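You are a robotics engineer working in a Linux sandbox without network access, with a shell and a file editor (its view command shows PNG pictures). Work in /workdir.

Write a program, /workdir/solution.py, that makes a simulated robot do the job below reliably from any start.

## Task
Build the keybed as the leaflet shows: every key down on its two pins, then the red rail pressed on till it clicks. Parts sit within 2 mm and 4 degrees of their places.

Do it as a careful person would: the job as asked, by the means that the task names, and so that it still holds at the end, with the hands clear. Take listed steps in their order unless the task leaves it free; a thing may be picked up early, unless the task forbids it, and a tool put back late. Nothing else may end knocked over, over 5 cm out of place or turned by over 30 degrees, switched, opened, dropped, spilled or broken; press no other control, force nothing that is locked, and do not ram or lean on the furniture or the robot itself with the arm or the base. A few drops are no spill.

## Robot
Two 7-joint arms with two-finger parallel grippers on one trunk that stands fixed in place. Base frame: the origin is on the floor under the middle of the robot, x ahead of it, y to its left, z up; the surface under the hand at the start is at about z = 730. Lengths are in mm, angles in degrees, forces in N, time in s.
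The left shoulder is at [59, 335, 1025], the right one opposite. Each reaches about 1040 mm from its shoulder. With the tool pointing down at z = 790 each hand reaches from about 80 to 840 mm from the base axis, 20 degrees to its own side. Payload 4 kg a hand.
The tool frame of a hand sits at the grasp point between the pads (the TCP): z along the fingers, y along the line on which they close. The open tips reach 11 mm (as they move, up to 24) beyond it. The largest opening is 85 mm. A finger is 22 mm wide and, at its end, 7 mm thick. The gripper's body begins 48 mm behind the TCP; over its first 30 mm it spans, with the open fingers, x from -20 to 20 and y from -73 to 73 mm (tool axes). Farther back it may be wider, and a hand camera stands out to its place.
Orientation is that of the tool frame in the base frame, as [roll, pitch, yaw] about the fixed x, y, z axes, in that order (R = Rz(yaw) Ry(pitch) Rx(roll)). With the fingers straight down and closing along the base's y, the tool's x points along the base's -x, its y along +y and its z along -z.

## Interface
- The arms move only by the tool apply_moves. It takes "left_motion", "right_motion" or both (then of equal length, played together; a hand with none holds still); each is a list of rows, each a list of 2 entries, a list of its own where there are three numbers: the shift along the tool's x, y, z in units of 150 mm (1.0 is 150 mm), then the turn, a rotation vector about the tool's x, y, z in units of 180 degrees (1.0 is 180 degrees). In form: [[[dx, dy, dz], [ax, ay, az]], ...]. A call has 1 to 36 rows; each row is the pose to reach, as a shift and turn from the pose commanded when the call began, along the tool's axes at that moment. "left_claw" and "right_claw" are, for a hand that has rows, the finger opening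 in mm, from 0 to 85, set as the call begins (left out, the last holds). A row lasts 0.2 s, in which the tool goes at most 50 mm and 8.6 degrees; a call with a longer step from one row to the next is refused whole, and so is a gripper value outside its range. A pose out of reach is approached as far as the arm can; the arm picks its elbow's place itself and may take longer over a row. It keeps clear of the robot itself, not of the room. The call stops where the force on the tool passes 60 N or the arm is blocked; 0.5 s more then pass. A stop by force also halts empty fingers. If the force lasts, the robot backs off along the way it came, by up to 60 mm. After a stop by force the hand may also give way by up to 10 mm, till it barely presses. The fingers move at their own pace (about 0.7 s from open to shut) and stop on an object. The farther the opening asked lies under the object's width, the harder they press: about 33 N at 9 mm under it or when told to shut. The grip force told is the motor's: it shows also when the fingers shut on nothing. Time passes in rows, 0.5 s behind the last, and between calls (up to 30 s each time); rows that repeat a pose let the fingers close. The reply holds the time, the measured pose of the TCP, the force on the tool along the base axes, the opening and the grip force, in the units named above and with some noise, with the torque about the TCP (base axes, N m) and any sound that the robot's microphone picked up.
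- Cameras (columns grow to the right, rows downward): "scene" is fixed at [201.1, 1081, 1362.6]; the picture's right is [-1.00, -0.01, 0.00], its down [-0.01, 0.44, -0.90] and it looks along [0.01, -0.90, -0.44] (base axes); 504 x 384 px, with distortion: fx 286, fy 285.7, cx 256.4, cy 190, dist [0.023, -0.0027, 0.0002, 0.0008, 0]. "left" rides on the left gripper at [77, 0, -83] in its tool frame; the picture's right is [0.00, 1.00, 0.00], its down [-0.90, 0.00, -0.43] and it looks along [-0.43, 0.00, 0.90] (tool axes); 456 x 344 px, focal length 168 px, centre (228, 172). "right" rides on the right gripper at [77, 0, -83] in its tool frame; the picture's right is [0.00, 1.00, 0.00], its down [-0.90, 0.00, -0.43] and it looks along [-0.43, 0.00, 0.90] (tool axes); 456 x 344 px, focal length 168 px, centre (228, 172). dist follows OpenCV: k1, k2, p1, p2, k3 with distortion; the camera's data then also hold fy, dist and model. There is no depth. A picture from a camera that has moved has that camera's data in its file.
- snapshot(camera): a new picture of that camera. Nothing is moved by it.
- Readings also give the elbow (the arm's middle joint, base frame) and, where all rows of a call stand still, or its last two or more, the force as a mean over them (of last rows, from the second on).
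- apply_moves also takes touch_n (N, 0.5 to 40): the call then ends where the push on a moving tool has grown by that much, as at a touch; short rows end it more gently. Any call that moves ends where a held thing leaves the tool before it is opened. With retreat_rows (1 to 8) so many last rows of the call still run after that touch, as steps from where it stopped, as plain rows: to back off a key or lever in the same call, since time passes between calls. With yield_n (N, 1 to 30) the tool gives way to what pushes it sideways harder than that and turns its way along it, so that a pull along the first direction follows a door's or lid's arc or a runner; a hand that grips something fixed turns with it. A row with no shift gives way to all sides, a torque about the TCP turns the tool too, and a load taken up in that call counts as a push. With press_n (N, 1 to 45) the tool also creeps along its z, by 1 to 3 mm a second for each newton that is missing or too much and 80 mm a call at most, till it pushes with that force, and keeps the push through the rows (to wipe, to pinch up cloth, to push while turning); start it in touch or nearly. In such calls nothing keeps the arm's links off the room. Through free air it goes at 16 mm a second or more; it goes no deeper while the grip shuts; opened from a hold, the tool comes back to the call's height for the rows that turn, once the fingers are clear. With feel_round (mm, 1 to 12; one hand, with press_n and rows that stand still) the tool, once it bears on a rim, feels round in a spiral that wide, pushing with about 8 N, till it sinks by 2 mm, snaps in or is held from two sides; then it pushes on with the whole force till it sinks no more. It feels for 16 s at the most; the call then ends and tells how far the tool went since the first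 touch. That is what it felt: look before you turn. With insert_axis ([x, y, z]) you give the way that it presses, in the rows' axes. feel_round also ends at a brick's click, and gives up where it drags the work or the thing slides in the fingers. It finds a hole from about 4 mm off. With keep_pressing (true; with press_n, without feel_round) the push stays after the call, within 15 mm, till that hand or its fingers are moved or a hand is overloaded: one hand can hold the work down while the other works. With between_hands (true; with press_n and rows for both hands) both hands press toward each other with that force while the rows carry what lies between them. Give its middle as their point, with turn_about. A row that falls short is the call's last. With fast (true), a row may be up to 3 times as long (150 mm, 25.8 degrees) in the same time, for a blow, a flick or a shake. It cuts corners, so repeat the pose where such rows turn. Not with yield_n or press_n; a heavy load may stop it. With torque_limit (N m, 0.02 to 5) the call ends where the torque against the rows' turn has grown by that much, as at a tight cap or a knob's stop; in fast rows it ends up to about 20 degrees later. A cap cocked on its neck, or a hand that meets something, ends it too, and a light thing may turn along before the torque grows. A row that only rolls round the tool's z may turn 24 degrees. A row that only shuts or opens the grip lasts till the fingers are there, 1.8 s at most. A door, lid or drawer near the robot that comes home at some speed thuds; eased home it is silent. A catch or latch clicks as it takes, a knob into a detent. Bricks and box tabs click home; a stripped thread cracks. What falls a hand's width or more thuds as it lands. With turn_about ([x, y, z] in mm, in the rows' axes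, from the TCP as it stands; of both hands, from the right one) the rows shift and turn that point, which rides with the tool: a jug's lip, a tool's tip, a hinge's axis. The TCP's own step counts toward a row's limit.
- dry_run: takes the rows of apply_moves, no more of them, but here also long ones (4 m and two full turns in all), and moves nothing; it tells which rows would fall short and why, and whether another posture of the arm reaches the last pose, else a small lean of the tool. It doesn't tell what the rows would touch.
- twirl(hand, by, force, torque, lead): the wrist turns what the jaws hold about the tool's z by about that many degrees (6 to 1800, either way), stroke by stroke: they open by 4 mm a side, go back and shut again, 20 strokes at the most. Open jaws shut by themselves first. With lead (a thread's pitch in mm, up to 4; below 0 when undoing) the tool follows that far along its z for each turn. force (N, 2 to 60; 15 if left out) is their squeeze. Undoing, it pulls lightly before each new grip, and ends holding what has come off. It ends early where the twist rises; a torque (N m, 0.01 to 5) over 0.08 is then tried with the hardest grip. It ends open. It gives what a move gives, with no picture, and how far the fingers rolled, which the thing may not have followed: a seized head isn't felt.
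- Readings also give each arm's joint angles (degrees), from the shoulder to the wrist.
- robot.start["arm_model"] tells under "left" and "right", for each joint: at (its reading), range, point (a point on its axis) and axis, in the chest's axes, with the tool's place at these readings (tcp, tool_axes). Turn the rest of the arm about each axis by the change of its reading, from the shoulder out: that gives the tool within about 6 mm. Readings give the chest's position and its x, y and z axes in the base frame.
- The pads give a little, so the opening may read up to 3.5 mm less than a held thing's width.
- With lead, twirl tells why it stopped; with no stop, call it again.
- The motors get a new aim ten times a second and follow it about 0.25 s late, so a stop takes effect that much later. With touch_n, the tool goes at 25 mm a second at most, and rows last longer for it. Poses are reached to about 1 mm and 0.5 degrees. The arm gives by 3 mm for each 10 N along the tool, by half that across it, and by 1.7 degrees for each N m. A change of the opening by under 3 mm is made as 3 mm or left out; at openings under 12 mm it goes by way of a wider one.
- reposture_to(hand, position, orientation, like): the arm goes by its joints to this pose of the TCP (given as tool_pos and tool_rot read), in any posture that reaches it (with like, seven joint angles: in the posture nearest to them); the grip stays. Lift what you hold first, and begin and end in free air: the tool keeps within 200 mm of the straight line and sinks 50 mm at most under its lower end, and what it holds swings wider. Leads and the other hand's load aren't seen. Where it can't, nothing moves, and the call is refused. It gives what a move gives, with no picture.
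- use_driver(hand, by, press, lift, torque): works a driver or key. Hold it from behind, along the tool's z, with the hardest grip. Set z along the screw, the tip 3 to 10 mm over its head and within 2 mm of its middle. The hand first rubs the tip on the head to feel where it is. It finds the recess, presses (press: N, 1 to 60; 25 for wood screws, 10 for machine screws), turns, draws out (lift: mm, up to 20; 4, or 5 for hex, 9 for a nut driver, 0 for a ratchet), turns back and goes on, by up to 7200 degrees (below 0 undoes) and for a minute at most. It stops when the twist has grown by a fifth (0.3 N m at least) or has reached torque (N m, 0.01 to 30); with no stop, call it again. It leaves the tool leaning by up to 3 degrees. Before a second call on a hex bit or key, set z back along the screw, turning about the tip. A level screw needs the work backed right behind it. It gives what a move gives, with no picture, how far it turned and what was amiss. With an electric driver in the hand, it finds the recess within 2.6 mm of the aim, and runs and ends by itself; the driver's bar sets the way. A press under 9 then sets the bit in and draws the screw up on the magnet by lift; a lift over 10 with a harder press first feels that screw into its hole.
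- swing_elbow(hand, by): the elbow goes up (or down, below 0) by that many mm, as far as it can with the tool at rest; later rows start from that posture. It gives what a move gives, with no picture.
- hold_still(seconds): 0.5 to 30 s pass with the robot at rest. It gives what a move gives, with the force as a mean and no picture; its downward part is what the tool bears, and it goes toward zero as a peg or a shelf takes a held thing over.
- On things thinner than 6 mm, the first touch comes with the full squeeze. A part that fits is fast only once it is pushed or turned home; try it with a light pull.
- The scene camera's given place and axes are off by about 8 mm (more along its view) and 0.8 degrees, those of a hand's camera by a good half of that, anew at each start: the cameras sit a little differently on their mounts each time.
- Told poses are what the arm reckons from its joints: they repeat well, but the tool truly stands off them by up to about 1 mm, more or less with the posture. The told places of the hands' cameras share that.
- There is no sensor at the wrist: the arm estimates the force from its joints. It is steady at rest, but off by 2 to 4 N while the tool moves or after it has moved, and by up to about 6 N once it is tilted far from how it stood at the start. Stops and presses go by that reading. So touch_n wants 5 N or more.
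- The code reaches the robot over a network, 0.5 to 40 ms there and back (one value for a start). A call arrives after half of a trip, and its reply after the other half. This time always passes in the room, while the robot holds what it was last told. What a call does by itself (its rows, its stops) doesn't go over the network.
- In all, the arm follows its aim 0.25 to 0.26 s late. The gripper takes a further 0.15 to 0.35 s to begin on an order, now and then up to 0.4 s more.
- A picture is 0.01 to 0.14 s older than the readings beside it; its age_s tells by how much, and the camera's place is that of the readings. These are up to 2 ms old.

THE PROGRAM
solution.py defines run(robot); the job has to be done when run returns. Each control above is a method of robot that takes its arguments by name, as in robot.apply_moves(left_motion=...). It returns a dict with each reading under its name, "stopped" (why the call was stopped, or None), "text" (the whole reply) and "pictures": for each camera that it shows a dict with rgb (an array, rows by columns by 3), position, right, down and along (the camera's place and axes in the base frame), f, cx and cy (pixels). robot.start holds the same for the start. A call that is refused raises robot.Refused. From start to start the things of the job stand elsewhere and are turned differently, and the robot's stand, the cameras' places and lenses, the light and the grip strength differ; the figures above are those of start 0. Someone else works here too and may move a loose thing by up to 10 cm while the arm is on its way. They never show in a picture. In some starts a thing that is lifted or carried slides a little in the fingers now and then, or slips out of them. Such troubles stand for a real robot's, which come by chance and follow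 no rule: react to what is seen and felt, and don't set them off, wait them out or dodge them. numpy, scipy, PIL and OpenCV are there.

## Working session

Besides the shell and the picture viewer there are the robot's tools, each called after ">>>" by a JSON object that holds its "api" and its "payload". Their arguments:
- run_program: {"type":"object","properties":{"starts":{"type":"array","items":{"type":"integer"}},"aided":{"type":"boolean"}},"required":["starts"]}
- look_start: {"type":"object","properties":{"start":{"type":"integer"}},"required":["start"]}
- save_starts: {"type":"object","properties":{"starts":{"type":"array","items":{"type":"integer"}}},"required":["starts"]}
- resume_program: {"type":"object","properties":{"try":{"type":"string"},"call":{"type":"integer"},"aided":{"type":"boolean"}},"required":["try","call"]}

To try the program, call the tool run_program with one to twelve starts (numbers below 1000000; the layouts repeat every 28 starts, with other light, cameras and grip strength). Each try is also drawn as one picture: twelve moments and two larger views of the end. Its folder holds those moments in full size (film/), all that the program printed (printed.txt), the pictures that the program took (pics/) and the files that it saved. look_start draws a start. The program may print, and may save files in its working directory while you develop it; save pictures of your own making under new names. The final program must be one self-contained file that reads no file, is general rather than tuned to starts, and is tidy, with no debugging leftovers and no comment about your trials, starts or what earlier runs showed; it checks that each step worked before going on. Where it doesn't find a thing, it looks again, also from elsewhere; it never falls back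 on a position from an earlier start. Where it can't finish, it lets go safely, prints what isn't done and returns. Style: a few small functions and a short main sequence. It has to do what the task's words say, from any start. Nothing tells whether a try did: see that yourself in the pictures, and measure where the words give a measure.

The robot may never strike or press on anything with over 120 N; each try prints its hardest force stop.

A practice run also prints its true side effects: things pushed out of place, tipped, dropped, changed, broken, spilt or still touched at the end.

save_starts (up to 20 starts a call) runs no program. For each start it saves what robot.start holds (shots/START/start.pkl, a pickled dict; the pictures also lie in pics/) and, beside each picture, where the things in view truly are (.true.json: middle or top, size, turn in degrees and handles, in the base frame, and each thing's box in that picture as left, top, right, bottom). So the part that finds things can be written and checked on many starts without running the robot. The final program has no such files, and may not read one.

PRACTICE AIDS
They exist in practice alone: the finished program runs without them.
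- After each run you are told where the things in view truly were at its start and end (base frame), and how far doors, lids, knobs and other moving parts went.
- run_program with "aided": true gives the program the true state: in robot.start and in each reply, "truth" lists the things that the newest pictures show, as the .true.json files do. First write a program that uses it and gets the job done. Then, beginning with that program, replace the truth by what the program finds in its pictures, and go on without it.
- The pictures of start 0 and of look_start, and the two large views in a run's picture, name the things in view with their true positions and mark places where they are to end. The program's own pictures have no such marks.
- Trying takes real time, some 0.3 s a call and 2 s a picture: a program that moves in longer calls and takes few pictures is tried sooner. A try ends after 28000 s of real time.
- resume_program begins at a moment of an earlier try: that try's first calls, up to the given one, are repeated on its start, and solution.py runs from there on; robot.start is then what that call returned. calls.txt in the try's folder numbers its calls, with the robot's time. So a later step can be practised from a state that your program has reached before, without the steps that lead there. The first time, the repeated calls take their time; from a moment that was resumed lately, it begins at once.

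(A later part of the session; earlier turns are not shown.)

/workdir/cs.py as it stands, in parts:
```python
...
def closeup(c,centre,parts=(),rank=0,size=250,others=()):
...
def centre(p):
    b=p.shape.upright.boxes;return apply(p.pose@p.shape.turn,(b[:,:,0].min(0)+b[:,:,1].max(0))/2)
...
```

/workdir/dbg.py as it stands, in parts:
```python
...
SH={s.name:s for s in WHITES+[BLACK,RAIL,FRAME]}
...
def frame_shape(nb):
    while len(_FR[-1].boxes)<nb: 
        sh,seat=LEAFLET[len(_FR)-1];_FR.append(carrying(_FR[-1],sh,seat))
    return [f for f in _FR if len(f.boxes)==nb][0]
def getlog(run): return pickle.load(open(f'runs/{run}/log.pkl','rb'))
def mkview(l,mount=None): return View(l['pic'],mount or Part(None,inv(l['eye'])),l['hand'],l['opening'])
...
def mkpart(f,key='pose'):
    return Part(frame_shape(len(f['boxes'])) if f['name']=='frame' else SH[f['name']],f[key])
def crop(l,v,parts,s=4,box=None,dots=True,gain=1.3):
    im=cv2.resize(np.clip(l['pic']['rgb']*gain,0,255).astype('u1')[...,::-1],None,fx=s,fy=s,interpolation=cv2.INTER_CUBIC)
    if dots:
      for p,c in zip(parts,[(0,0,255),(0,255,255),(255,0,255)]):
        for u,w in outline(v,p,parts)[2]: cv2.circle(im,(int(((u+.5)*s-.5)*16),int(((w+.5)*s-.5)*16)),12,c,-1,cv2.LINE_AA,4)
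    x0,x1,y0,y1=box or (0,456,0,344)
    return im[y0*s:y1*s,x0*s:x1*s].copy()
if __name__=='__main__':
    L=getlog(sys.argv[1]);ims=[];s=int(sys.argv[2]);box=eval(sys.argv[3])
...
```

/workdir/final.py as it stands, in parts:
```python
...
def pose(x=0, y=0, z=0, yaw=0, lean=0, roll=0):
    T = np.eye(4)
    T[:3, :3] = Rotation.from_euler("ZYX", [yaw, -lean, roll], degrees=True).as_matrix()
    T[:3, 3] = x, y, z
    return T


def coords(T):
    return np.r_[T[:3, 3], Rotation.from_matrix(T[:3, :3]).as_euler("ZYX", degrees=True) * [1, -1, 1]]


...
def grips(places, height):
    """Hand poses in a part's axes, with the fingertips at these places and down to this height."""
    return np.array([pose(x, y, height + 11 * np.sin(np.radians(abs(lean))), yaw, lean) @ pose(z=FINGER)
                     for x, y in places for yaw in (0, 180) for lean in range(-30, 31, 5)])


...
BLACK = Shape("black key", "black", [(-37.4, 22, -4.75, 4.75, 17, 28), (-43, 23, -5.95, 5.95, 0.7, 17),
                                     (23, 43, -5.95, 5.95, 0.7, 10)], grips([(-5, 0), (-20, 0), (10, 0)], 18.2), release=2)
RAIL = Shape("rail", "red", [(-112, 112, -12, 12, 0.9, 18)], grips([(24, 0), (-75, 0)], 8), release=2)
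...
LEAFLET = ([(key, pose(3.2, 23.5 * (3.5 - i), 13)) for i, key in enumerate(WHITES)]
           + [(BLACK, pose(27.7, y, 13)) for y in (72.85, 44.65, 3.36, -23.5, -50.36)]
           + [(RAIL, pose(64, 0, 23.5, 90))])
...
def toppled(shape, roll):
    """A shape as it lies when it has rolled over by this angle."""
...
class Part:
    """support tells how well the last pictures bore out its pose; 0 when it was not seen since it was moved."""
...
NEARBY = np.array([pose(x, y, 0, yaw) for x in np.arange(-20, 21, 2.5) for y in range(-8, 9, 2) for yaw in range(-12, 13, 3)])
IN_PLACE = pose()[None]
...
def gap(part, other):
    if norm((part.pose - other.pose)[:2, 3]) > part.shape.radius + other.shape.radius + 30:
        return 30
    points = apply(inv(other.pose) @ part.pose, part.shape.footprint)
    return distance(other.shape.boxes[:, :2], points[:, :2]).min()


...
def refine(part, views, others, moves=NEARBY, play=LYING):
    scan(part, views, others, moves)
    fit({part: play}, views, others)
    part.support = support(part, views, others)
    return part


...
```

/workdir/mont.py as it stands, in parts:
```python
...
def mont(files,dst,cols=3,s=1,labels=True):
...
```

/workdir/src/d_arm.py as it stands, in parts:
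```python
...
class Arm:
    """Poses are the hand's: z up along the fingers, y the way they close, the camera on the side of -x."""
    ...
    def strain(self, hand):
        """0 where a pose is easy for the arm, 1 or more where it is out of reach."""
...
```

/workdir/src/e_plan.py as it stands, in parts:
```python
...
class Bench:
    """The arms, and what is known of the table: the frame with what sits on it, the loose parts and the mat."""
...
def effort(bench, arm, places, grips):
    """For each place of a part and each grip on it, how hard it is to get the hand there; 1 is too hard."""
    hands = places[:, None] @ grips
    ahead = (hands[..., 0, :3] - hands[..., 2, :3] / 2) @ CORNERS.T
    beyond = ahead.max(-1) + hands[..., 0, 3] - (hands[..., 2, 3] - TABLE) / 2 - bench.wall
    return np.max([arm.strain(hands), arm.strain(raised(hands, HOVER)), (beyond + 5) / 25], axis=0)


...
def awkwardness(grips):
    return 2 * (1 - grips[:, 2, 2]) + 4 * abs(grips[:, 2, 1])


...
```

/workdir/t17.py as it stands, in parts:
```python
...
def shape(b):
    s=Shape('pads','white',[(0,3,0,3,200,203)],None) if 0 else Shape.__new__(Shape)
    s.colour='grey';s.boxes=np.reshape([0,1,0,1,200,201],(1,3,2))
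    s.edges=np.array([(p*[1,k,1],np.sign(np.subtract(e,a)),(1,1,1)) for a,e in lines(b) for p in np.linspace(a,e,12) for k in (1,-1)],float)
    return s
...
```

```bash
cd /workdir && for s in 72 74 77; do echo == $s; sed -n '/install rail/,$p' runs/016_start$s/log.txt | grep -E "take|step|touch_n|set_on|press" | cut -c1-220 | sed 's/the force on the tool change//' ; done
```

```text
== 72
[339] take right rail at [472.5, -344.4, 730.1, -0.4, 0.0, 0.0] grip [26.1, -0.0, 33.0, 180.0, 5.0, 0.0]
[345]   follow right [498.0, -344.5, 763.0, -180.3, 5.0, -0.0] {'touch_n': 8} err [0.0, -0.4, 0.4, -0.2, 0.1, -0.1] stop  F [1.7, 1.5, 1.7] open 34.0 
[350]   follow right [625.6, 38.9, 813.2, 2.6, 5.1, 0.0] {'touch_n': 8} err [-0.5, -0.1, -0.2, -0.0, 0.1, -0.1] stop  F [0.1, 1.1, 0.9] open 24.0 
[351]   follow right [625.6, 38.9, 808.2, 2.6, 5.1, 0.0] {'touch_n': 8} err [-0.4, -0.1, -0.4, -0.0, 0.1, -0.1] stop  F [-0.3, 1.1, 0.6] open 24.0 
[352]   follow right [625.6, 38.9, 789.2, 2.6, 5.1, 0.0] {'touch_n': 6} err [0.6, 0.3, 8.4, -0.0, -0.1, -0.1] stop row 12 (right hand):  F [0.3, 0.6, 0.9] open 24.0 
[352] set_on [0.2, -0.2, 10.4, -0.0, 0.1, 0.1] True
[355]   follow right [626.2, 26.8, 813.2, 2.7, 5.1, 0.0] {'touch_n': 8} err [0.1, 0.6, -0.5, 0.0, -0.1, -0.1] stop  F [0.5, 2.9, -0.2] open 24.0 
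[356]   follow right [626.2, 26.8, 808.2, 2.7, 5.1, 0.0] {'touch_n': 8} err [0.4, -0.2, -0.2, 0.0, -0.1, -0.1] stop  F [1.0, 1.3, 0.9] open 24.0 
[357]   follow right [626.2, 26.8, 789.2, 2.7, 5.1, 0.0] {'touch_n': 6} err [1.0, -0.0, 4.3, 0.0, 0.1, 0.4] stop row 14 (right hand):  F [1.7, 0.6, 1.9] open 24.0 
[357] set_on [-0.6, -0.2, 6.4, 0.0, -0.1, -0.4] True
[362]   follow right [648.0, 27.8, 790.2, 2.7, 10.0, 0.0] {'touch_n': 6} err [2.3, 0.2, 12.7, 0.0, -0.1, 0.4] stop row 13 (right hand):  F [0.4, 0.0, 1.9] open 0.0 
[363]   follow right [648.1, 27.7, 803.1, 2.7, 10.0, 0.1] {'press_n': 33} err [1.0, 0.9, -6.2, 0.1, -0.4, 0.3] stop  F [-13.8, -7.2, 31.1] open 0.0 [13.1, 72.6, -62.5, 55.0, 67.8, 73.8, 120.1]
[364] press 33 N height 0.1 0s
== 74
[368] take right rail at [633.3, -304.2, 730.1, 75.1, 0.0, -0.0] grip [24.0, 0.0, 32.1, 0.0, -0.0, 0.0]
[375]   follow right [639.4, -280.5, 762.1, -285.0, -0.0, 0.0] {'touch_n': 8} err [0.6, -0.2, -0.5, -0.0, 0.2, 0.2] stop  F [-2.2, 0.0, 0.0] open 33.6 
[378]   follow right [653.3, -229.7, 760.3, -240.0, 0.2, 0.0] {'touch_n': 6} err [-0.3, -1.2, 1.3, -0.1, -0.0, -0.0] stop  F [-1.5, 2.5, 0.4] open 24.1 
[380] take left rail at [665.0, -250.0, 730.0, 120.0, -0.0, 0.0] grip [36.0, 0.0, 34.4, 0.0, -30.0, 0.0]
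[390]   follow left [647.4, -218.0, 764.4, 120.0, -30.0, -0.0] {'touch_n': 8} err [0.1, 0.8, -0.4, 0.0, -0.1, -0.0] stop  F [-1.3, 0.3, 2.6] open 33.9 
[395]   follow left [780.8, 36.4, 813.8, 101.8, -30.1, -0.0] {'touch_n': 8} err [-0.4, 0.5, -0.5, -0.1, -0.1, 0.1] stop  F [-0.1, 0.2, -1.2] open 24.1 
[396]   follow left [780.8, 36.4, 808.8, 101.8, -30.1, -0.0] {'touch_n': 8} err [0.4, 0.1, -0.2, -0.1, -0.1, 0.2] stop  F [0.8, -0.1, -0.5] open 24.1 
[397]   follow left [780.8, 36.4, 789.8, 101.8, -30.1, -0.0] {'touch_n': 6} err [-3.8, 0.7, 6.0, 0.2, 0.2, -0.0] stop row 12 (left hand): d F [0.3, -0.9, 1.5] open 24.1 
[397] set_on [-0.1, 0.6, 9.0, 0.2, 0.2, 0.1] True
[400]   follow left [780.9, 36.1, 813.8, 101.7, -30.1, -0.0] {'touch_n': 8} err [-0.1, 0.2, -0.8, 0.3, 0.4, -0.1] stop  F [1.1, 0.8, 1.8] open 24.1 
[401]   follow left [780.9, 36.1, 808.8, 101.7, -30.1, -0.0] {'touch_n': 8} err [0.1, -0.8, 0.3, -0.3, -0.2, -0.2] stop  F [0.6, 1.2, 1.5] open 24.1 
[402]   follow left [780.9, 36.1, 789.8, 101.7, -30.1, -0.0] {'touch_n': 6} err [-3.0, 0.5, 6.1, 0.2, -0.0, 0.0] stop row 13 (left hand): d F [1.3, 0.3, 2.0] open 24.1 
[402] set_on [0.5, 0.5, 8.8, 0.1, -0.0, 0.1] True
[405]   follow left [780.9, 34.9, 813.8, 101.7, -30.1, -0.0] {'touch_n': 8} err [0.0, 0.3, -0.2, 0.2, -0.0, -0.0] stop  F [0.0, 1.3, 0.1] open 24.1 
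[406]   follow left [780.9, 34.9, 808.8, 101.7, -30.1, -0.0] {'touch_n': 8} err [0.1, 0.1, -0.8, 0.2, -0.0, -0.0] stop  F [0.3, 0.4, 0.6] open 24.1 
[407]   follow left [780.9, 34.9, 789.8, 101.7, -30.1, -0.0] {'touch_n': 6} err [-4.1, -0.2, 7.5, 0.1, -0.1, -0.3] stop row 12 (left hand): d F [-0.6, 1.4, 1.6] open 24.1 
[407] set_on [-1.1, -0.4, 10.6, 0.2, -0.1, -0.2] True
[410]   follow left [780.4, 37.4, 813.8, 101.8, -30.1, -0.0] {'touch_n': 8} err [0.1, 0.0, 0.2, -0.5, 0.4, -0.0] stop  F [-0.3, 0.7, -0.2] open 24.1 
[411]   follow left [780.4, 37.4, 808.8, 101.8, -30.1, -0.0] {'touch_n': 8} err [0.2, -0.3, 0.3, 0.0, -0.1, -0.2] stop  F [-0.2, 0.7, 1.1] open 24.1 
[412]   follow left [780.4, 37.4, 789.8, 101.8, -30.1, -0.0] {'touch_n': 6} err [-2.7, 0.2, 3.4, 0.2, -0.3, 0.1] stop  F [0.6, 0.5, 5.5] open 24.1 [3.8, 75.8, -33.6, 33.0, 4.8, 61.7, 66.8]
[412] set_on [0.5, 0.2, 6.5, 0.1, -0.3, 0.2] False
[417]   follow left [779.4, 6.6, 791.0, 146.8, -25.0, -0.0] {'touch_n': 6} err [-5.0, 0.0, 11.8, 0.1, 0.1, 0.2] stop row 15 (left hand): d F [0.9, -1.1, 2.2] open 0.0 
[418]   follow left [779.4, 6.7, 803.8, 146.8, -24.9, 0.1] {'press_n': 33} err [-12.4, -3.7, -9.3, 0.0, -0.7, -0.4] stop  F [-13.5, 7.4, 28.5] open 0.0 [19.3, 66.0, -8.9, 46.7, 4.7, 42.5, 9.2]
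[419] press 33 N height 2.6 0s
[422]   follow left [763.7, 88.8, 790.9, 146.8, -20.0, -0.0] {'touch_n': 6} err [-2.7, -0.6, 6.6, -0.1, -0.1, -0.2] stop row 18 (left hand): d F [-1.8, 0.5, 1.8] open 0.0 
[423]   follow left [763.7, 88.9, 798.0, 146.8, -20.0, -0.0] {'press_n': 40} err [-6.7, -1.8, -2.7, -0.0, -0.0, -0.4] stop  F [-21.2, 10.0, 33.6] open 0.0 [12.7, 61.7, -10.0, 55.0, 4.7, 44.4, 14.4]
[424] press 40 N height -0.2 0s
== 77
[322] take right rail at [741.8, -283.5, 730.0, 90.0, -0.0, -0.0] grip [-75.0, 0.0, 32.1, 0.0, -0.0, 0.0]
[328]   follow right [741.7, -358.1, 762.1, -270.0, 0.0, 0.0] {'touch_n': 8} err [-0.7, -0.6, 0.1, 0.1, -0.1, 0.1] stop  F [-0.2, -1.7, -0.6] open 34.0 
[331]   follow right [710.9, -250.8, 761.5, -200.0, -0.1, 0.0] {'touch_n': 6} err [-0.2, 0.0, 1.1, -0.1, -0.1, 0.0] stop  F [0.2, -1.3, -2.6] open 23.9 
[333] take left rail at [640.0, -225.0, 730.0, 160.0, -0.0, 0.0] grip [36.0, 0.0, 34.4, 0.0, -30.0, 0.0]
[342]   follow left [607.2, -213.3, 764.4, 160.0, -30.0, -0.0] {'touch_n': 8} err [0.7, 0.8, 0.2, 0.0, -0.0, -0.0] stop  F [-1.7, 3.1, 1.3] open 33.7 
[347]   follow left [771.5, 32.6, 813.7, 104.3, -30.0, -0.0] {'touch_n': 8} err [0.1, 0.2, -0.4, -0.3, -0.0, -0.0] stop  F [-1.3, 1.0, 0.5] open 23.9 
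[348]   follow left [771.5, 32.6, 808.7, 104.3, -30.0, -0.0] {'touch_n': 8} err [-0.2, 0.3, 0.3, 0.1, -0.0, -0.3] stop  F [0.1, 1.3, 0.5] open 23.9 
[349]   follow left [771.5, 32.6, 789.7, 104.3, -30.0, -0.0] {'touch_n': 6} err [-4.9, 0.3, 6.8, -0.0, 0.1, -0.1] stop row 12 (left hand): d F [0.3, -0.2, 3.3] open 23.9 
[349] set_on [-0.8, 0.3, 10.2, 0.0, 0.1, -0.1] True
[352]   follow left [770.9, 32.7, 813.7, 104.7, -30.0, -0.0] {'touch_n': 8} err [0.1, 0.3, -0.3, -0.3, 0.1, 0.2] stop  F [-0.3, 1.7, 1.5] open 23.9 
[353]   follow left [770.9, 32.7, 808.7, 104.7, -30.0, -0.0] {'touch_n': 8} err [0.1, -0.0, -0.3, 0.2, 0.1, 0.2] stop  F [-0.7, 1.1, 0.2] open 23.9 
[354]   follow left [770.9, 32.7, 789.7, 104.7, -30.0, -0.0] {'touch_n': 6} err [-3.1, 0.7, 4.2, 0.3, -0.2, 0.4] stop row 14 (left hand): d F [-1.1, -0.1, 1.0] open 23.9 
[354] set_on [-0.7, 0.9, 7.3, 0.0, -0.2, 0.4] True
[359]   follow left [771.4, 2.3, 791.0, 149.7, -25.0, -0.0] {'touch_n': 6} err [-5.8, 0.8, 12.6, 0.1, 0.3, 0.4] stop row 12 (left hand): d F [0.8, 0.4, 2.7] open 0.0 
[360]   follow left [771.4, 2.2, 804.8, 149.7, -24.9, 0.1] {'press_n': 33} err [-12.3, -3.5, -11.5, 0.1, -0.6, 0.1] stop  F [-13.6, 10.1, 27.8] open 0.0 [17.3, 66.0, -17.3, 48.7, 17.5, 41.8, -1.2]
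[361] press 33 N height 1.6 0s
[364]   follow left [752.6, 81.0, 790.6, 164.7, -15.0, -0.0] {'touch_n': 6} err [-1.7, -0.6, 6.8, -0.0, -0.1, -0.1] stop row 18 (left hand): d F [-0.6, 1.3, 2.4] open 0.0 
[365]   follow left [752.5, 81.0, 797.6, 164.7, -15.0, -0.0] {'press_n': 40} err [-3.9, -0.2, -1.3, -0.0, 0.2, -0.1] stop  F [-22.9, 8.2, 34.6] open 0.0 [16.1, 63.2, -11.2, 50.3, 14.2, 52.9, -11.8]
[366] press 40 N height -0.2 0s
```

```bash
cd /workdir && cat > t28.py <<'E'
import re,glob,sys,numpy as np,collections
S=collections.defaultdict(list)
for r in sys.argv[1:]:
  for f in sorted(glob.glob(f'runs/{r}_*/log.txt')):
    cur=None
    for l in open(f):
        m=re.match(r'\[\d+\] install (.*)',l)
        if m: cur=m.group(1)
        m=re.match(r'\[(\d+)\]   refine view (\d+) (.*) moved (\[.*\]) at (\[.*\]) support (\S+)',l)
        if m:
            nm=m.group(3);mv=eval(m.group(4));s=float(m.group(6));k=('frame/'+('rail' if cur=='rail' else 'black' if cur=='black key' else 'white')) if nm=='frame' else nm if nm in('rail','black key') else 'white'
            S[k].append((s,*mv))
            if (nm=='frame' and np.hypot(*mv[:2])>1.8) or s<0.3: print(f.split('/')[1],m.group(1),'view',m.group(2),k,mv[:2],mv[3],s)
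for k,v in S.items():
    v=np.array(v);print(k,len(v),np.percentile(v[:,0],[0,2,10,50]).round(2),np.percentile(abs(v[:,[1,2,4]]),[50,95],axis=0).round(1).tolist())
E
python t28.py 013 016
```

```text
013_start18 61 view 21 frame/white [2.4, 0.4] 0.7 0.69
013_start19 109 view 26 white [-1.2, 1.0] 0.8 0.12
013_start22 83 view 23 frame/white [3.0, -1.3] -1.6 0.76
013_start5 72 view 22 frame/white [2.4, -0.7] -1.0 0.68
016_start65 65 view 21 frame/white [-5.1, -4.3] 0.9 0.29
016_start72 349 view 49 frame/rail [11.9, -0.0] -0.1 0.34
016_start72 354 view 50 frame/rail [-12.1, -0.1] 0.1 0.53
016_start75 102 view 25 frame/white [-0.1, 2.2] 0.1 0.46
016_start75 216 view 37 frame/black [0.1, -1.9] 0.2 0.46
016_start78 89 view 23 frame/white [6.5, -1.4] -3.6 0.73
016_start80 291 view 46 frame/black [-1.3, -1.9] -0.1 0.68
016_start83 786 view 200 frame/rail [11.9, 0.1] -0.0 0.38
016_start83 791 view 201 frame/rail [-11.7, 0.3] 0.1 0.48
white 149 [0.12 0.63 0.68 0.77] [[0.2, 0.2, 0.1], [0.7, 0.8, 0.2]]
frame/white 152 [0.29 0.47 0.53 0.62] [[0.2, 0.2, 0.1], [1.1, 1.1, 0.5]]
black key 106 [0.32 0.33 0.43 0.53] [[0.3, 0.3, 0.3], [1.4, 1.0, 1.1]]
frame/black 82 [0.43 0.47 0.51 0.58] [[0.2, 0.2, 0.1], [0.7, 0.8, 0.2]]
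rail 46 [0.6  0.61 0.65 0.7 ] [[0.4, 0.2, 0.1], [1.2, 1.0, 0.4]]
frame/rail 23 [0.34 0.35 0.37 0.45] [[0.4, 0.1, 0.1], [11.9, 0.6, 0.4]]
```

```bash
cd /workdir && cat > t29.py <<'E'
from dbg import *
class R: pass
import types
def fakebench(st):
    b=Bench.__new__(Bench);b.arms=[]
    for side in('left','right'):
        a=Arm.__new__(Arm);a.side=side;a.sign=1 if side=='left' else -1;a.shoulder=np.array([59,335*a.sign,1025]);b.arms.append(a)
    b.frame=Part(frame_shape(st['frame'][0]),st['frame'][1]);b.loose=[Part(toppled(SH[n],r%360),p) for n,r,p,_ in st['loose']];b.mat=st['mat'];b.wall=st['wall'];b.luck=np.random.default_rng(0);b.mishaps=0
    return b
if __name__=='__main__':
  L=getlog('016_start80');st=[l['after'] for l in L if 'after' in l];b=fakebench(st[0]);print(b.wall,fakebench(st[-1]).wall)
  sh,seat=LEAFLET[-1]
  for yaw in(-7,0):
    for y in (60,36,16,0,-20):
        print(yaw,y,[round(float(min(effort(b,a,(pose(x,y,730,yaw)@seat)[None],sh.grips).min() for a in b.arms)),2) for x in range(730,640,-10)])
  b=fakebench(st[-1]);goal=b.frame.pose@seat
  for a in b.arms:
    e=effort(b,a,goal[None],sh.grips)[0];i=e.argsort()[:4];print(a.side,e[i].round(2),[coords(g).round().tolist() for g in sh.grips[i]],awkwardness(sh.grips[i]).round(2),a.strain(goal@sh.grips[i]).round(2))
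  for run,n in (('016_start72',49),('016_start83',200),('016_start74',None)):
    L=getlog(run)
    for k,l in enumerate(L):
        if l['fits'] and l['fits'][0]['name']=='frame' and len(l['fits'][0]['boxes'])>45:
            f=l['fits'][0];v=mkview(l);out=[]
            line=[x for x in open(f'runs/{run}/log.txt') if 'take' in x and 'rail' in x and int(x[1:x.find(']')])<l['call']][-1];g=pose(*eval(line.split('grip ')[1]))
            for O in ([],[Part(RAIL,v.hand@inv(g))]):
                for mv in (IN_PLACE,NEARBY):
                    p=refine(mkpart(f,'before'),[v],O,mv);out.append((coords(inv(f['before'])@p.pose)[[0,1,3]].round(1).tolist(),round(float(p.support),2)))
            print(run,k,out)
E
python t29.py
```

```text
851.6992319305267 806.0
-7 60 [1.07, 0.91, 0.75, 0.58, 0.42, 0.26, 0.1, 0.0, 0.0]
-7 36 [1.0, 0.83, 0.67, 0.51, 0.34, 0.18, 0.02, 0.0, 0.0]
-7 16 [0.94, 0.78, 0.62, 0.45, 0.29, 0.12, 0.0, 0.0, 0.0]
-7 0 [0.91, 0.74, 0.58, 0.41, 0.25, 0.09, 0.0, 0.0, 0.0]
-7 -20 [0.87, 0.71, 0.54, 0.38, 0.21, 0.05, 0.0, 0.0, 0.0]
0 60 [1.4, 1.23, 1.07, 0.9, 0.74, 0.57, 0.41, 0.24, 0.08]
0 36 [1.45, 1.28, 1.12, 0.95, 0.79, 0.63, 0.46, 0.3, 0.14]
0 16 [1.45, 1.29, 1.12, 0.96, 0.79, 0.63, 0.47, 0.3, 0.14]
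0 0 [1.41, 1.25, 1.08, 0.92, 0.76, 0.59, 0.43, 0.26, 0.1]
0 -20 [1.38, 1.21, 1.05, 0.88, 0.72, 0.55, 0.39, 0.22, 0.06]
left [1.14 1.14 1.24 1.24] [[36.0, 0.0, 34.0, 0.0, -30.0, 0.0], [36.0, -0.0, 34.0, 180.0, 30.0, 0.0], [34.0, -0.0, 34.0, 180.0, 25.0, 0.0], [34.0, 0.0, 34.0, 0.0, -25.0, 0.0]] [0.27 0.27 0.19 0.19] [1.08 1.08 1.17 1.17]
right [1.08 1.08 1.17 1.17] [[-87.0, 0.0, 34.0, 180.0, -30.0, 0.0], [-87.0, 0.0, 34.0, 0.0, 30.0, 0.0], [-85.0, 0.0, 34.0, 180.0, -25.0, 0.0], [-85.0, 0.0, 34.0, 0.0, 25.0, 0.0]] [0.27 0.27 0.19 0.19] [1.02 1.02 1.1  1.1 ]
016_start72 49 [([-0.4, -0.0, 0.0], 0.42), ([11.9, -0.0, -0.1], 0.34), ([-0.4, -0.0, 0.0], 0.68), ([-0.4, -0.0, 0.0], 0.68)]
016_start72 50 [([0.6, -0.1, 0.0], 0.31), ([-12.1, -0.1, 0.1], 0.53), ([1.0, -0.1, -0.0], 0.4), ([-12.1, -0.1, 0.1], 0.67)]
016_start83 200 [([0.9, 0.1, -0.1], 0.4), ([11.9, 0.1, -0.0], 0.38), ([1.0, 0.1, -0.1], 0.59), ([1.0, 0.1, -0.1], 0.59)]
016_start83 201 [([1.0, 0.3, 0.0], 0.32), ([-11.7, 0.3, 0.1], 0.48), ([1.2, 0.3, 0.1], 0.39), ([-11.7, 0.3, 0.1], 0.55)]
016_start74 52 [([0.7, 0.3, -0.3], 0.44), ([0.7, 0.3, -0.3], 0.44), ([0.7, 0.3, -0.4], 0.73), ([0.7, 0.3, -0.4], 0.73)]
016_start74 53 [([-0.0, -0.2, -0.1], 0.44), ([-0.0, -0.2, -0.1], 0.44), ([-0.0, -0.2, -0.0], 0.73), ([-0.0, -0.2, -0.0], 0.73)]
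016_start74 54 [([-0.3, 0.2, -0.0], 0.43), ([-0.3, 0.2, -0.0], 0.43), ([-0.3, 0.2, -0.0], 0.73), ([-0.3, 0.2, -0.0], 0.73)]
016_start74 55 [([0.1, -0.2, 0.1], 0.45), ([0.1, -0.2, 0.1], 0.45), ([0.1, -0.2, 0.1], 0.75), ([0.1, -0.2, 0.1], 0.75)]
```

```bash
cd /workdir && grep -E "^\[(52[0-9]|5[67][0-9]|58[01]|62[0-9]|63[0-7]|68[0-9]|69[0-4])\]" runs/016_start78/log.txt | grep -E "touch_n|hunt|refine|take|MISHAP|lay_as|hand_over" | cut -c1-230; python - <<'E'
from cs import *
L=getlog('016_start78');ims=[]
for n,l in enumerate(L):
    if 'before' in l and l['call']>520 and l['call']<700:
        M={k:Part(None,p) for k,p in l['after']['mounts'].items()};c=dict(V=[mkview(x,M[x['side']]) for x in L[n:n+20]])
        P=[Part(toppled(SH[nm],r%360),p) for nm,r,p,s in l['after']['loose']]
        ref=[p for p in P if p.shape.colour=='black'][-1]
        for rank in (0,1):
            ims.append(closeup(c,centre(ref),[],rank,300));ims.append(closeup(c,centre(ref),[ref],rank,300))
mont(ims,'v/a.png',4)
E
```

```text
[521]   follow right [691.1, 42.1, 774.3, -160.3, -15.0, 0.0] {'touch_n': 8} err [-0.9, 0.5, -0.3, 0.1, -0.1, -0.0] stop  F [0.2, -0.9, -0.3] open 19.6 
[523] MISHAP the right arm was stopped on its way
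[571] hunt black key from [721.0, -72.0, 787.0, 12.0, 0.0, 0.0] within 110: [688.0, -18.0, 730.0, 4.0, 0.0, 0.0] roll -90 support 0.42 24s
[571] lay_aside black key
[571] take left black key at [688.0, -18.0, 730.0, 4.2, 0.0, 0.0] grip [-30.6, 14.4, 28.6, 0.0, 10.0, 0.0]
[577]   refine view 133 black key moved [-0.3, -0.4, -0.0, -0.4, -0.0, 0.0] at [687.7, -18.4, 730.0, 3.8, -0.0, 0.0] support 0.55
[580]   follow left [656.2, -6.1, 758.6, 3.8, 10.0, 0.0] {'touch_n': 8} err [2.6, 0.3, 12.2, -0.2, -0.1, 0.2] stop row 8 (left hand): the force on the tool changed  F [-0.5, 1.6, -0.1] open 36.7 
[580] MISHAP the fingers came down on something at the black key
[627] hunt black key from [688.0, -18.0, 730.0, 4.0, -0.0, 0.0] within 220: [688.0, -18.0, 731.0, 4.0, 0.0, 0.0] roll -90 support 0.41 37s
[627] lay_aside black key
[627] take left black key at [687.5, -17.8, 731.2, 3.9, 0.0, 0.4] grip [-30.6, 14.4, 28.6, 0.0, 10.0, 0.0]
[633]   refine view 154 black key moved [0.1, -0.3, 0.0, 0.1, -0.0, 0.0] at [687.6, -18.1, 730.0, 4.0, -0.0, 0.0] support 0.57
[636]   follow left [656.1, -5.9, 758.6, 4.0, 10.0, 0.0] {'touch_n': 8} err [2.6, -0.9, 12.6, -0.0, 0.3, -0.1] stop row 8 (left hand): the force on the tool changed  F [0.4, -0.2, -0.4] open 37.2 
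[636] MISHAP the fingers came down on something at the black key
[683] hunt black key from [688.0, -18.0, 730.0, 4.0, -0.0, 0.0] within 330: [688.0, -18.0, 730.0, 4.0, 0.0, 0.0] roll -90 support 0.41 44s
[683] lay_aside black key
[683] take left black key at [688.2, -17.9, 730.0, 3.9, 0.0, 0.0] grip [-30.6, 14.4, 28.6, 0.0, 10.0, 0.0]
[689]   refine view 175 black key moved [-0.3, -0.4, 0.0, -0.0, -0.0, 0.0] at [687.9, -18.4, 730.0, 3.8, -0.0, 0.0] support 0.5
[692]   follow left [656.4, -6.1, 758.6, 3.8, 10.0, 0.0] {'touch_n': 8} err [2.2, 2.3, 1.2, -0.0, 0.3, -0.0] stop  F [0.0, 3.1, 2.2] open 36.7 [17.2, 67.0, -37.3, 58.4, 47.7, 59.8, 119.8]
[693] hand_over left
```

View /workdir/v/a.png

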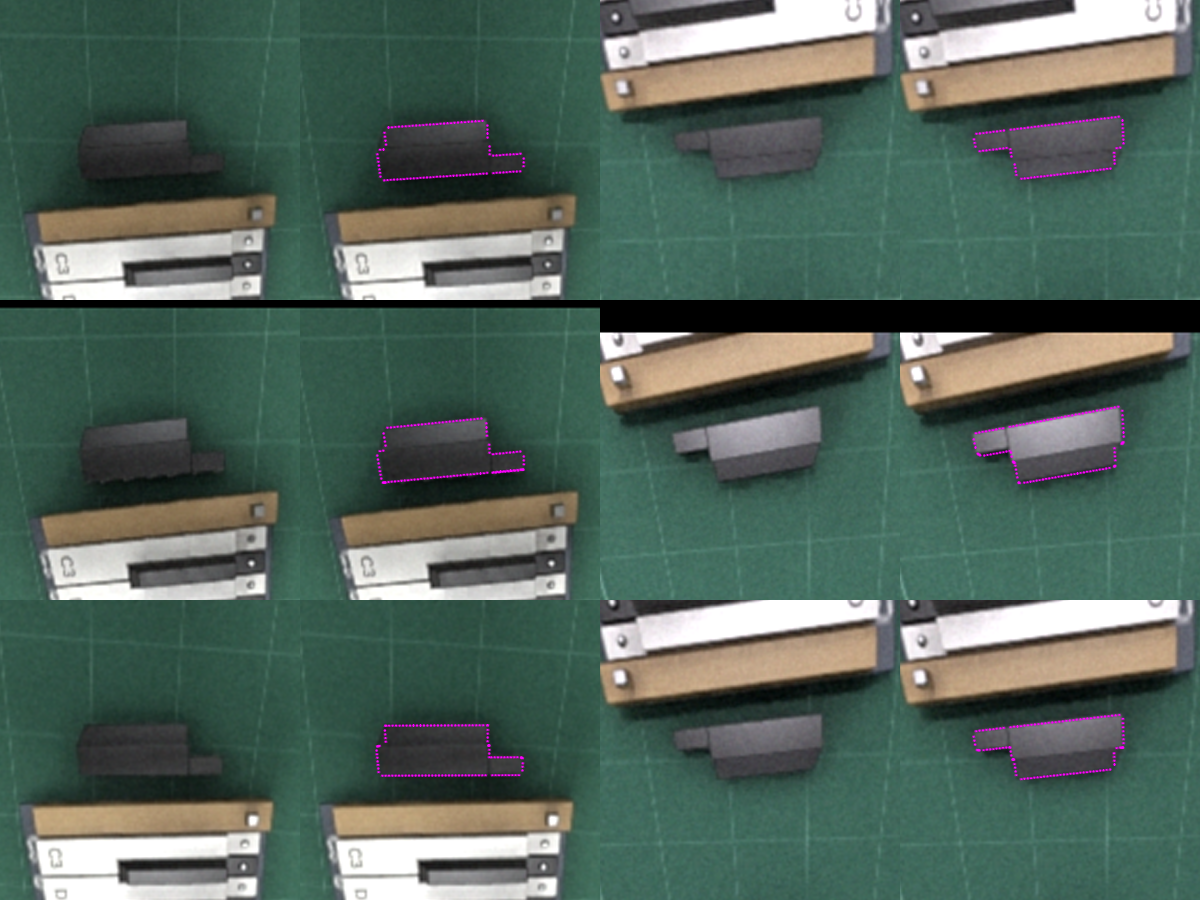

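```bash
cd /workdir && grep -E "^\[(57[2-9]|58[0-2]|69[0-4])\]" runs/016_start78/log.txt | grep follow | cut -c1-250; python - <<'E'
from cs import *
L=getlog('016_start78');l=L[133];v=mkview(l)
st=[x['after'] for x in L[:133] if 'after' in x][-1]
F=Part(frame_shape(st['frame'][0]),st['frame'][1]);print(coords(F.pose).round(1))
K=Part(toppled(BLACK,270),l['fits'][0]['pose'])
cv2.imwrite('v/a.png',crop(l,v,[F,K],3,(40,416,60,344)))
print(gap(K,F))
E
```

```text
[572]   follow right [330.0, -480.0, 980.0, -90.0, -0.0, 0.0] {} err [0.3, -0.3, -0.7, -0.2, -0.4, -0.2] stop  F [0.7, 1.6, -2.3] open 85.1 
[574]   follow left [330.4, 480.2, 979.6, 89.9, 0.1, 0.0] {'left_claw': 45.0} err [-0.2, 0.1, -0.1, 0.0, 0.0, -0.0] stop  F [0.5, -0.7, -0.6] open 44.8 
[576]   follow left [656.5, -5.9, 803.7, 4.2, 10.0, 0.0] {} err [0.6, -0.1, 1.0, 0.4, 0.2, -0.1] stop  F [0.1, 0.7, 0.3] open 44.8 
[578]   follow left [656.7, -6.0, 804.2, 4.4, 10.1, -0.1] {'left_claw': 37.3} err [0.3, -0.0, 0.6, -0.3, 0.1, -0.2] stop  F [-0.3, 0.8, -0.9] open 36.7 
[579]   follow left [656.2, -6.1, 786.6, 3.8, 10.0, 0.0] {} err [0.3, 0.1, 0.2, -0.2, 0.0, 0.2] stop  F [0.3, 0.5, -0.1] open 36.7 
[580]   follow left [656.2, -6.1, 758.6, 3.8, 10.0, 0.0] {'touch_n': 8} err [2.6, 0.3, 12.2, -0.2, -0.1, 0.2] stop row 8 (left hand): the force on the tool changed  F [-0.5, 1.6, -0.1] open 36.7 
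[582]   follow left [330.0, 480.0, 980.0, 90.0, -0.0, 0.0] {} err [0.3, -0.9, 0.8, -0.4, 0.1, 0.2] stop  F [-0.1, 0.3, -1.0] open 36.7 
[690]   follow left [657.6, -5.3, 804.8, 4.0, 10.2, -0.1] {'left_claw': 37.3} err [1.3, 0.2, 1.1, 0.1, 0.2, -0.1] stop  F [0.2, -0.1, -0.2] open 37.2 
[691]   follow left [656.4, -6.1, 786.6, 3.8, 10.0, 0.0] {} err [1.7, 0.5, 1.1, -0.1, 0.2, -0.1] stop  F [0.5, 1.2, -0.6] open 37.2 
[692]   follow left [656.4, -6.1, 758.6, 3.8, 10.0, 0.0] {'touch_n': 8} err [2.2, 2.3, 1.2, -0.0, 0.3, -0.0] stop  F [0.0, 3.1, 2.2] open 36.7 [17.2, 67.0, -37.3, 58.4, 47.7, 59.8, 119.8]
[693]   follow left [656.4, -6.1, 758.6, 3.8, 10.0, 0.0] {'left_claw': 0.0} err [1.9, 0.3, 0.1, -0.0, 0.3, -0.0] stop  F [0.2, 0.1, -0.8] open 28.0 
[ 694.  -144.5  730.1    4.8   -0.     0. ]
14.152583729787196
```

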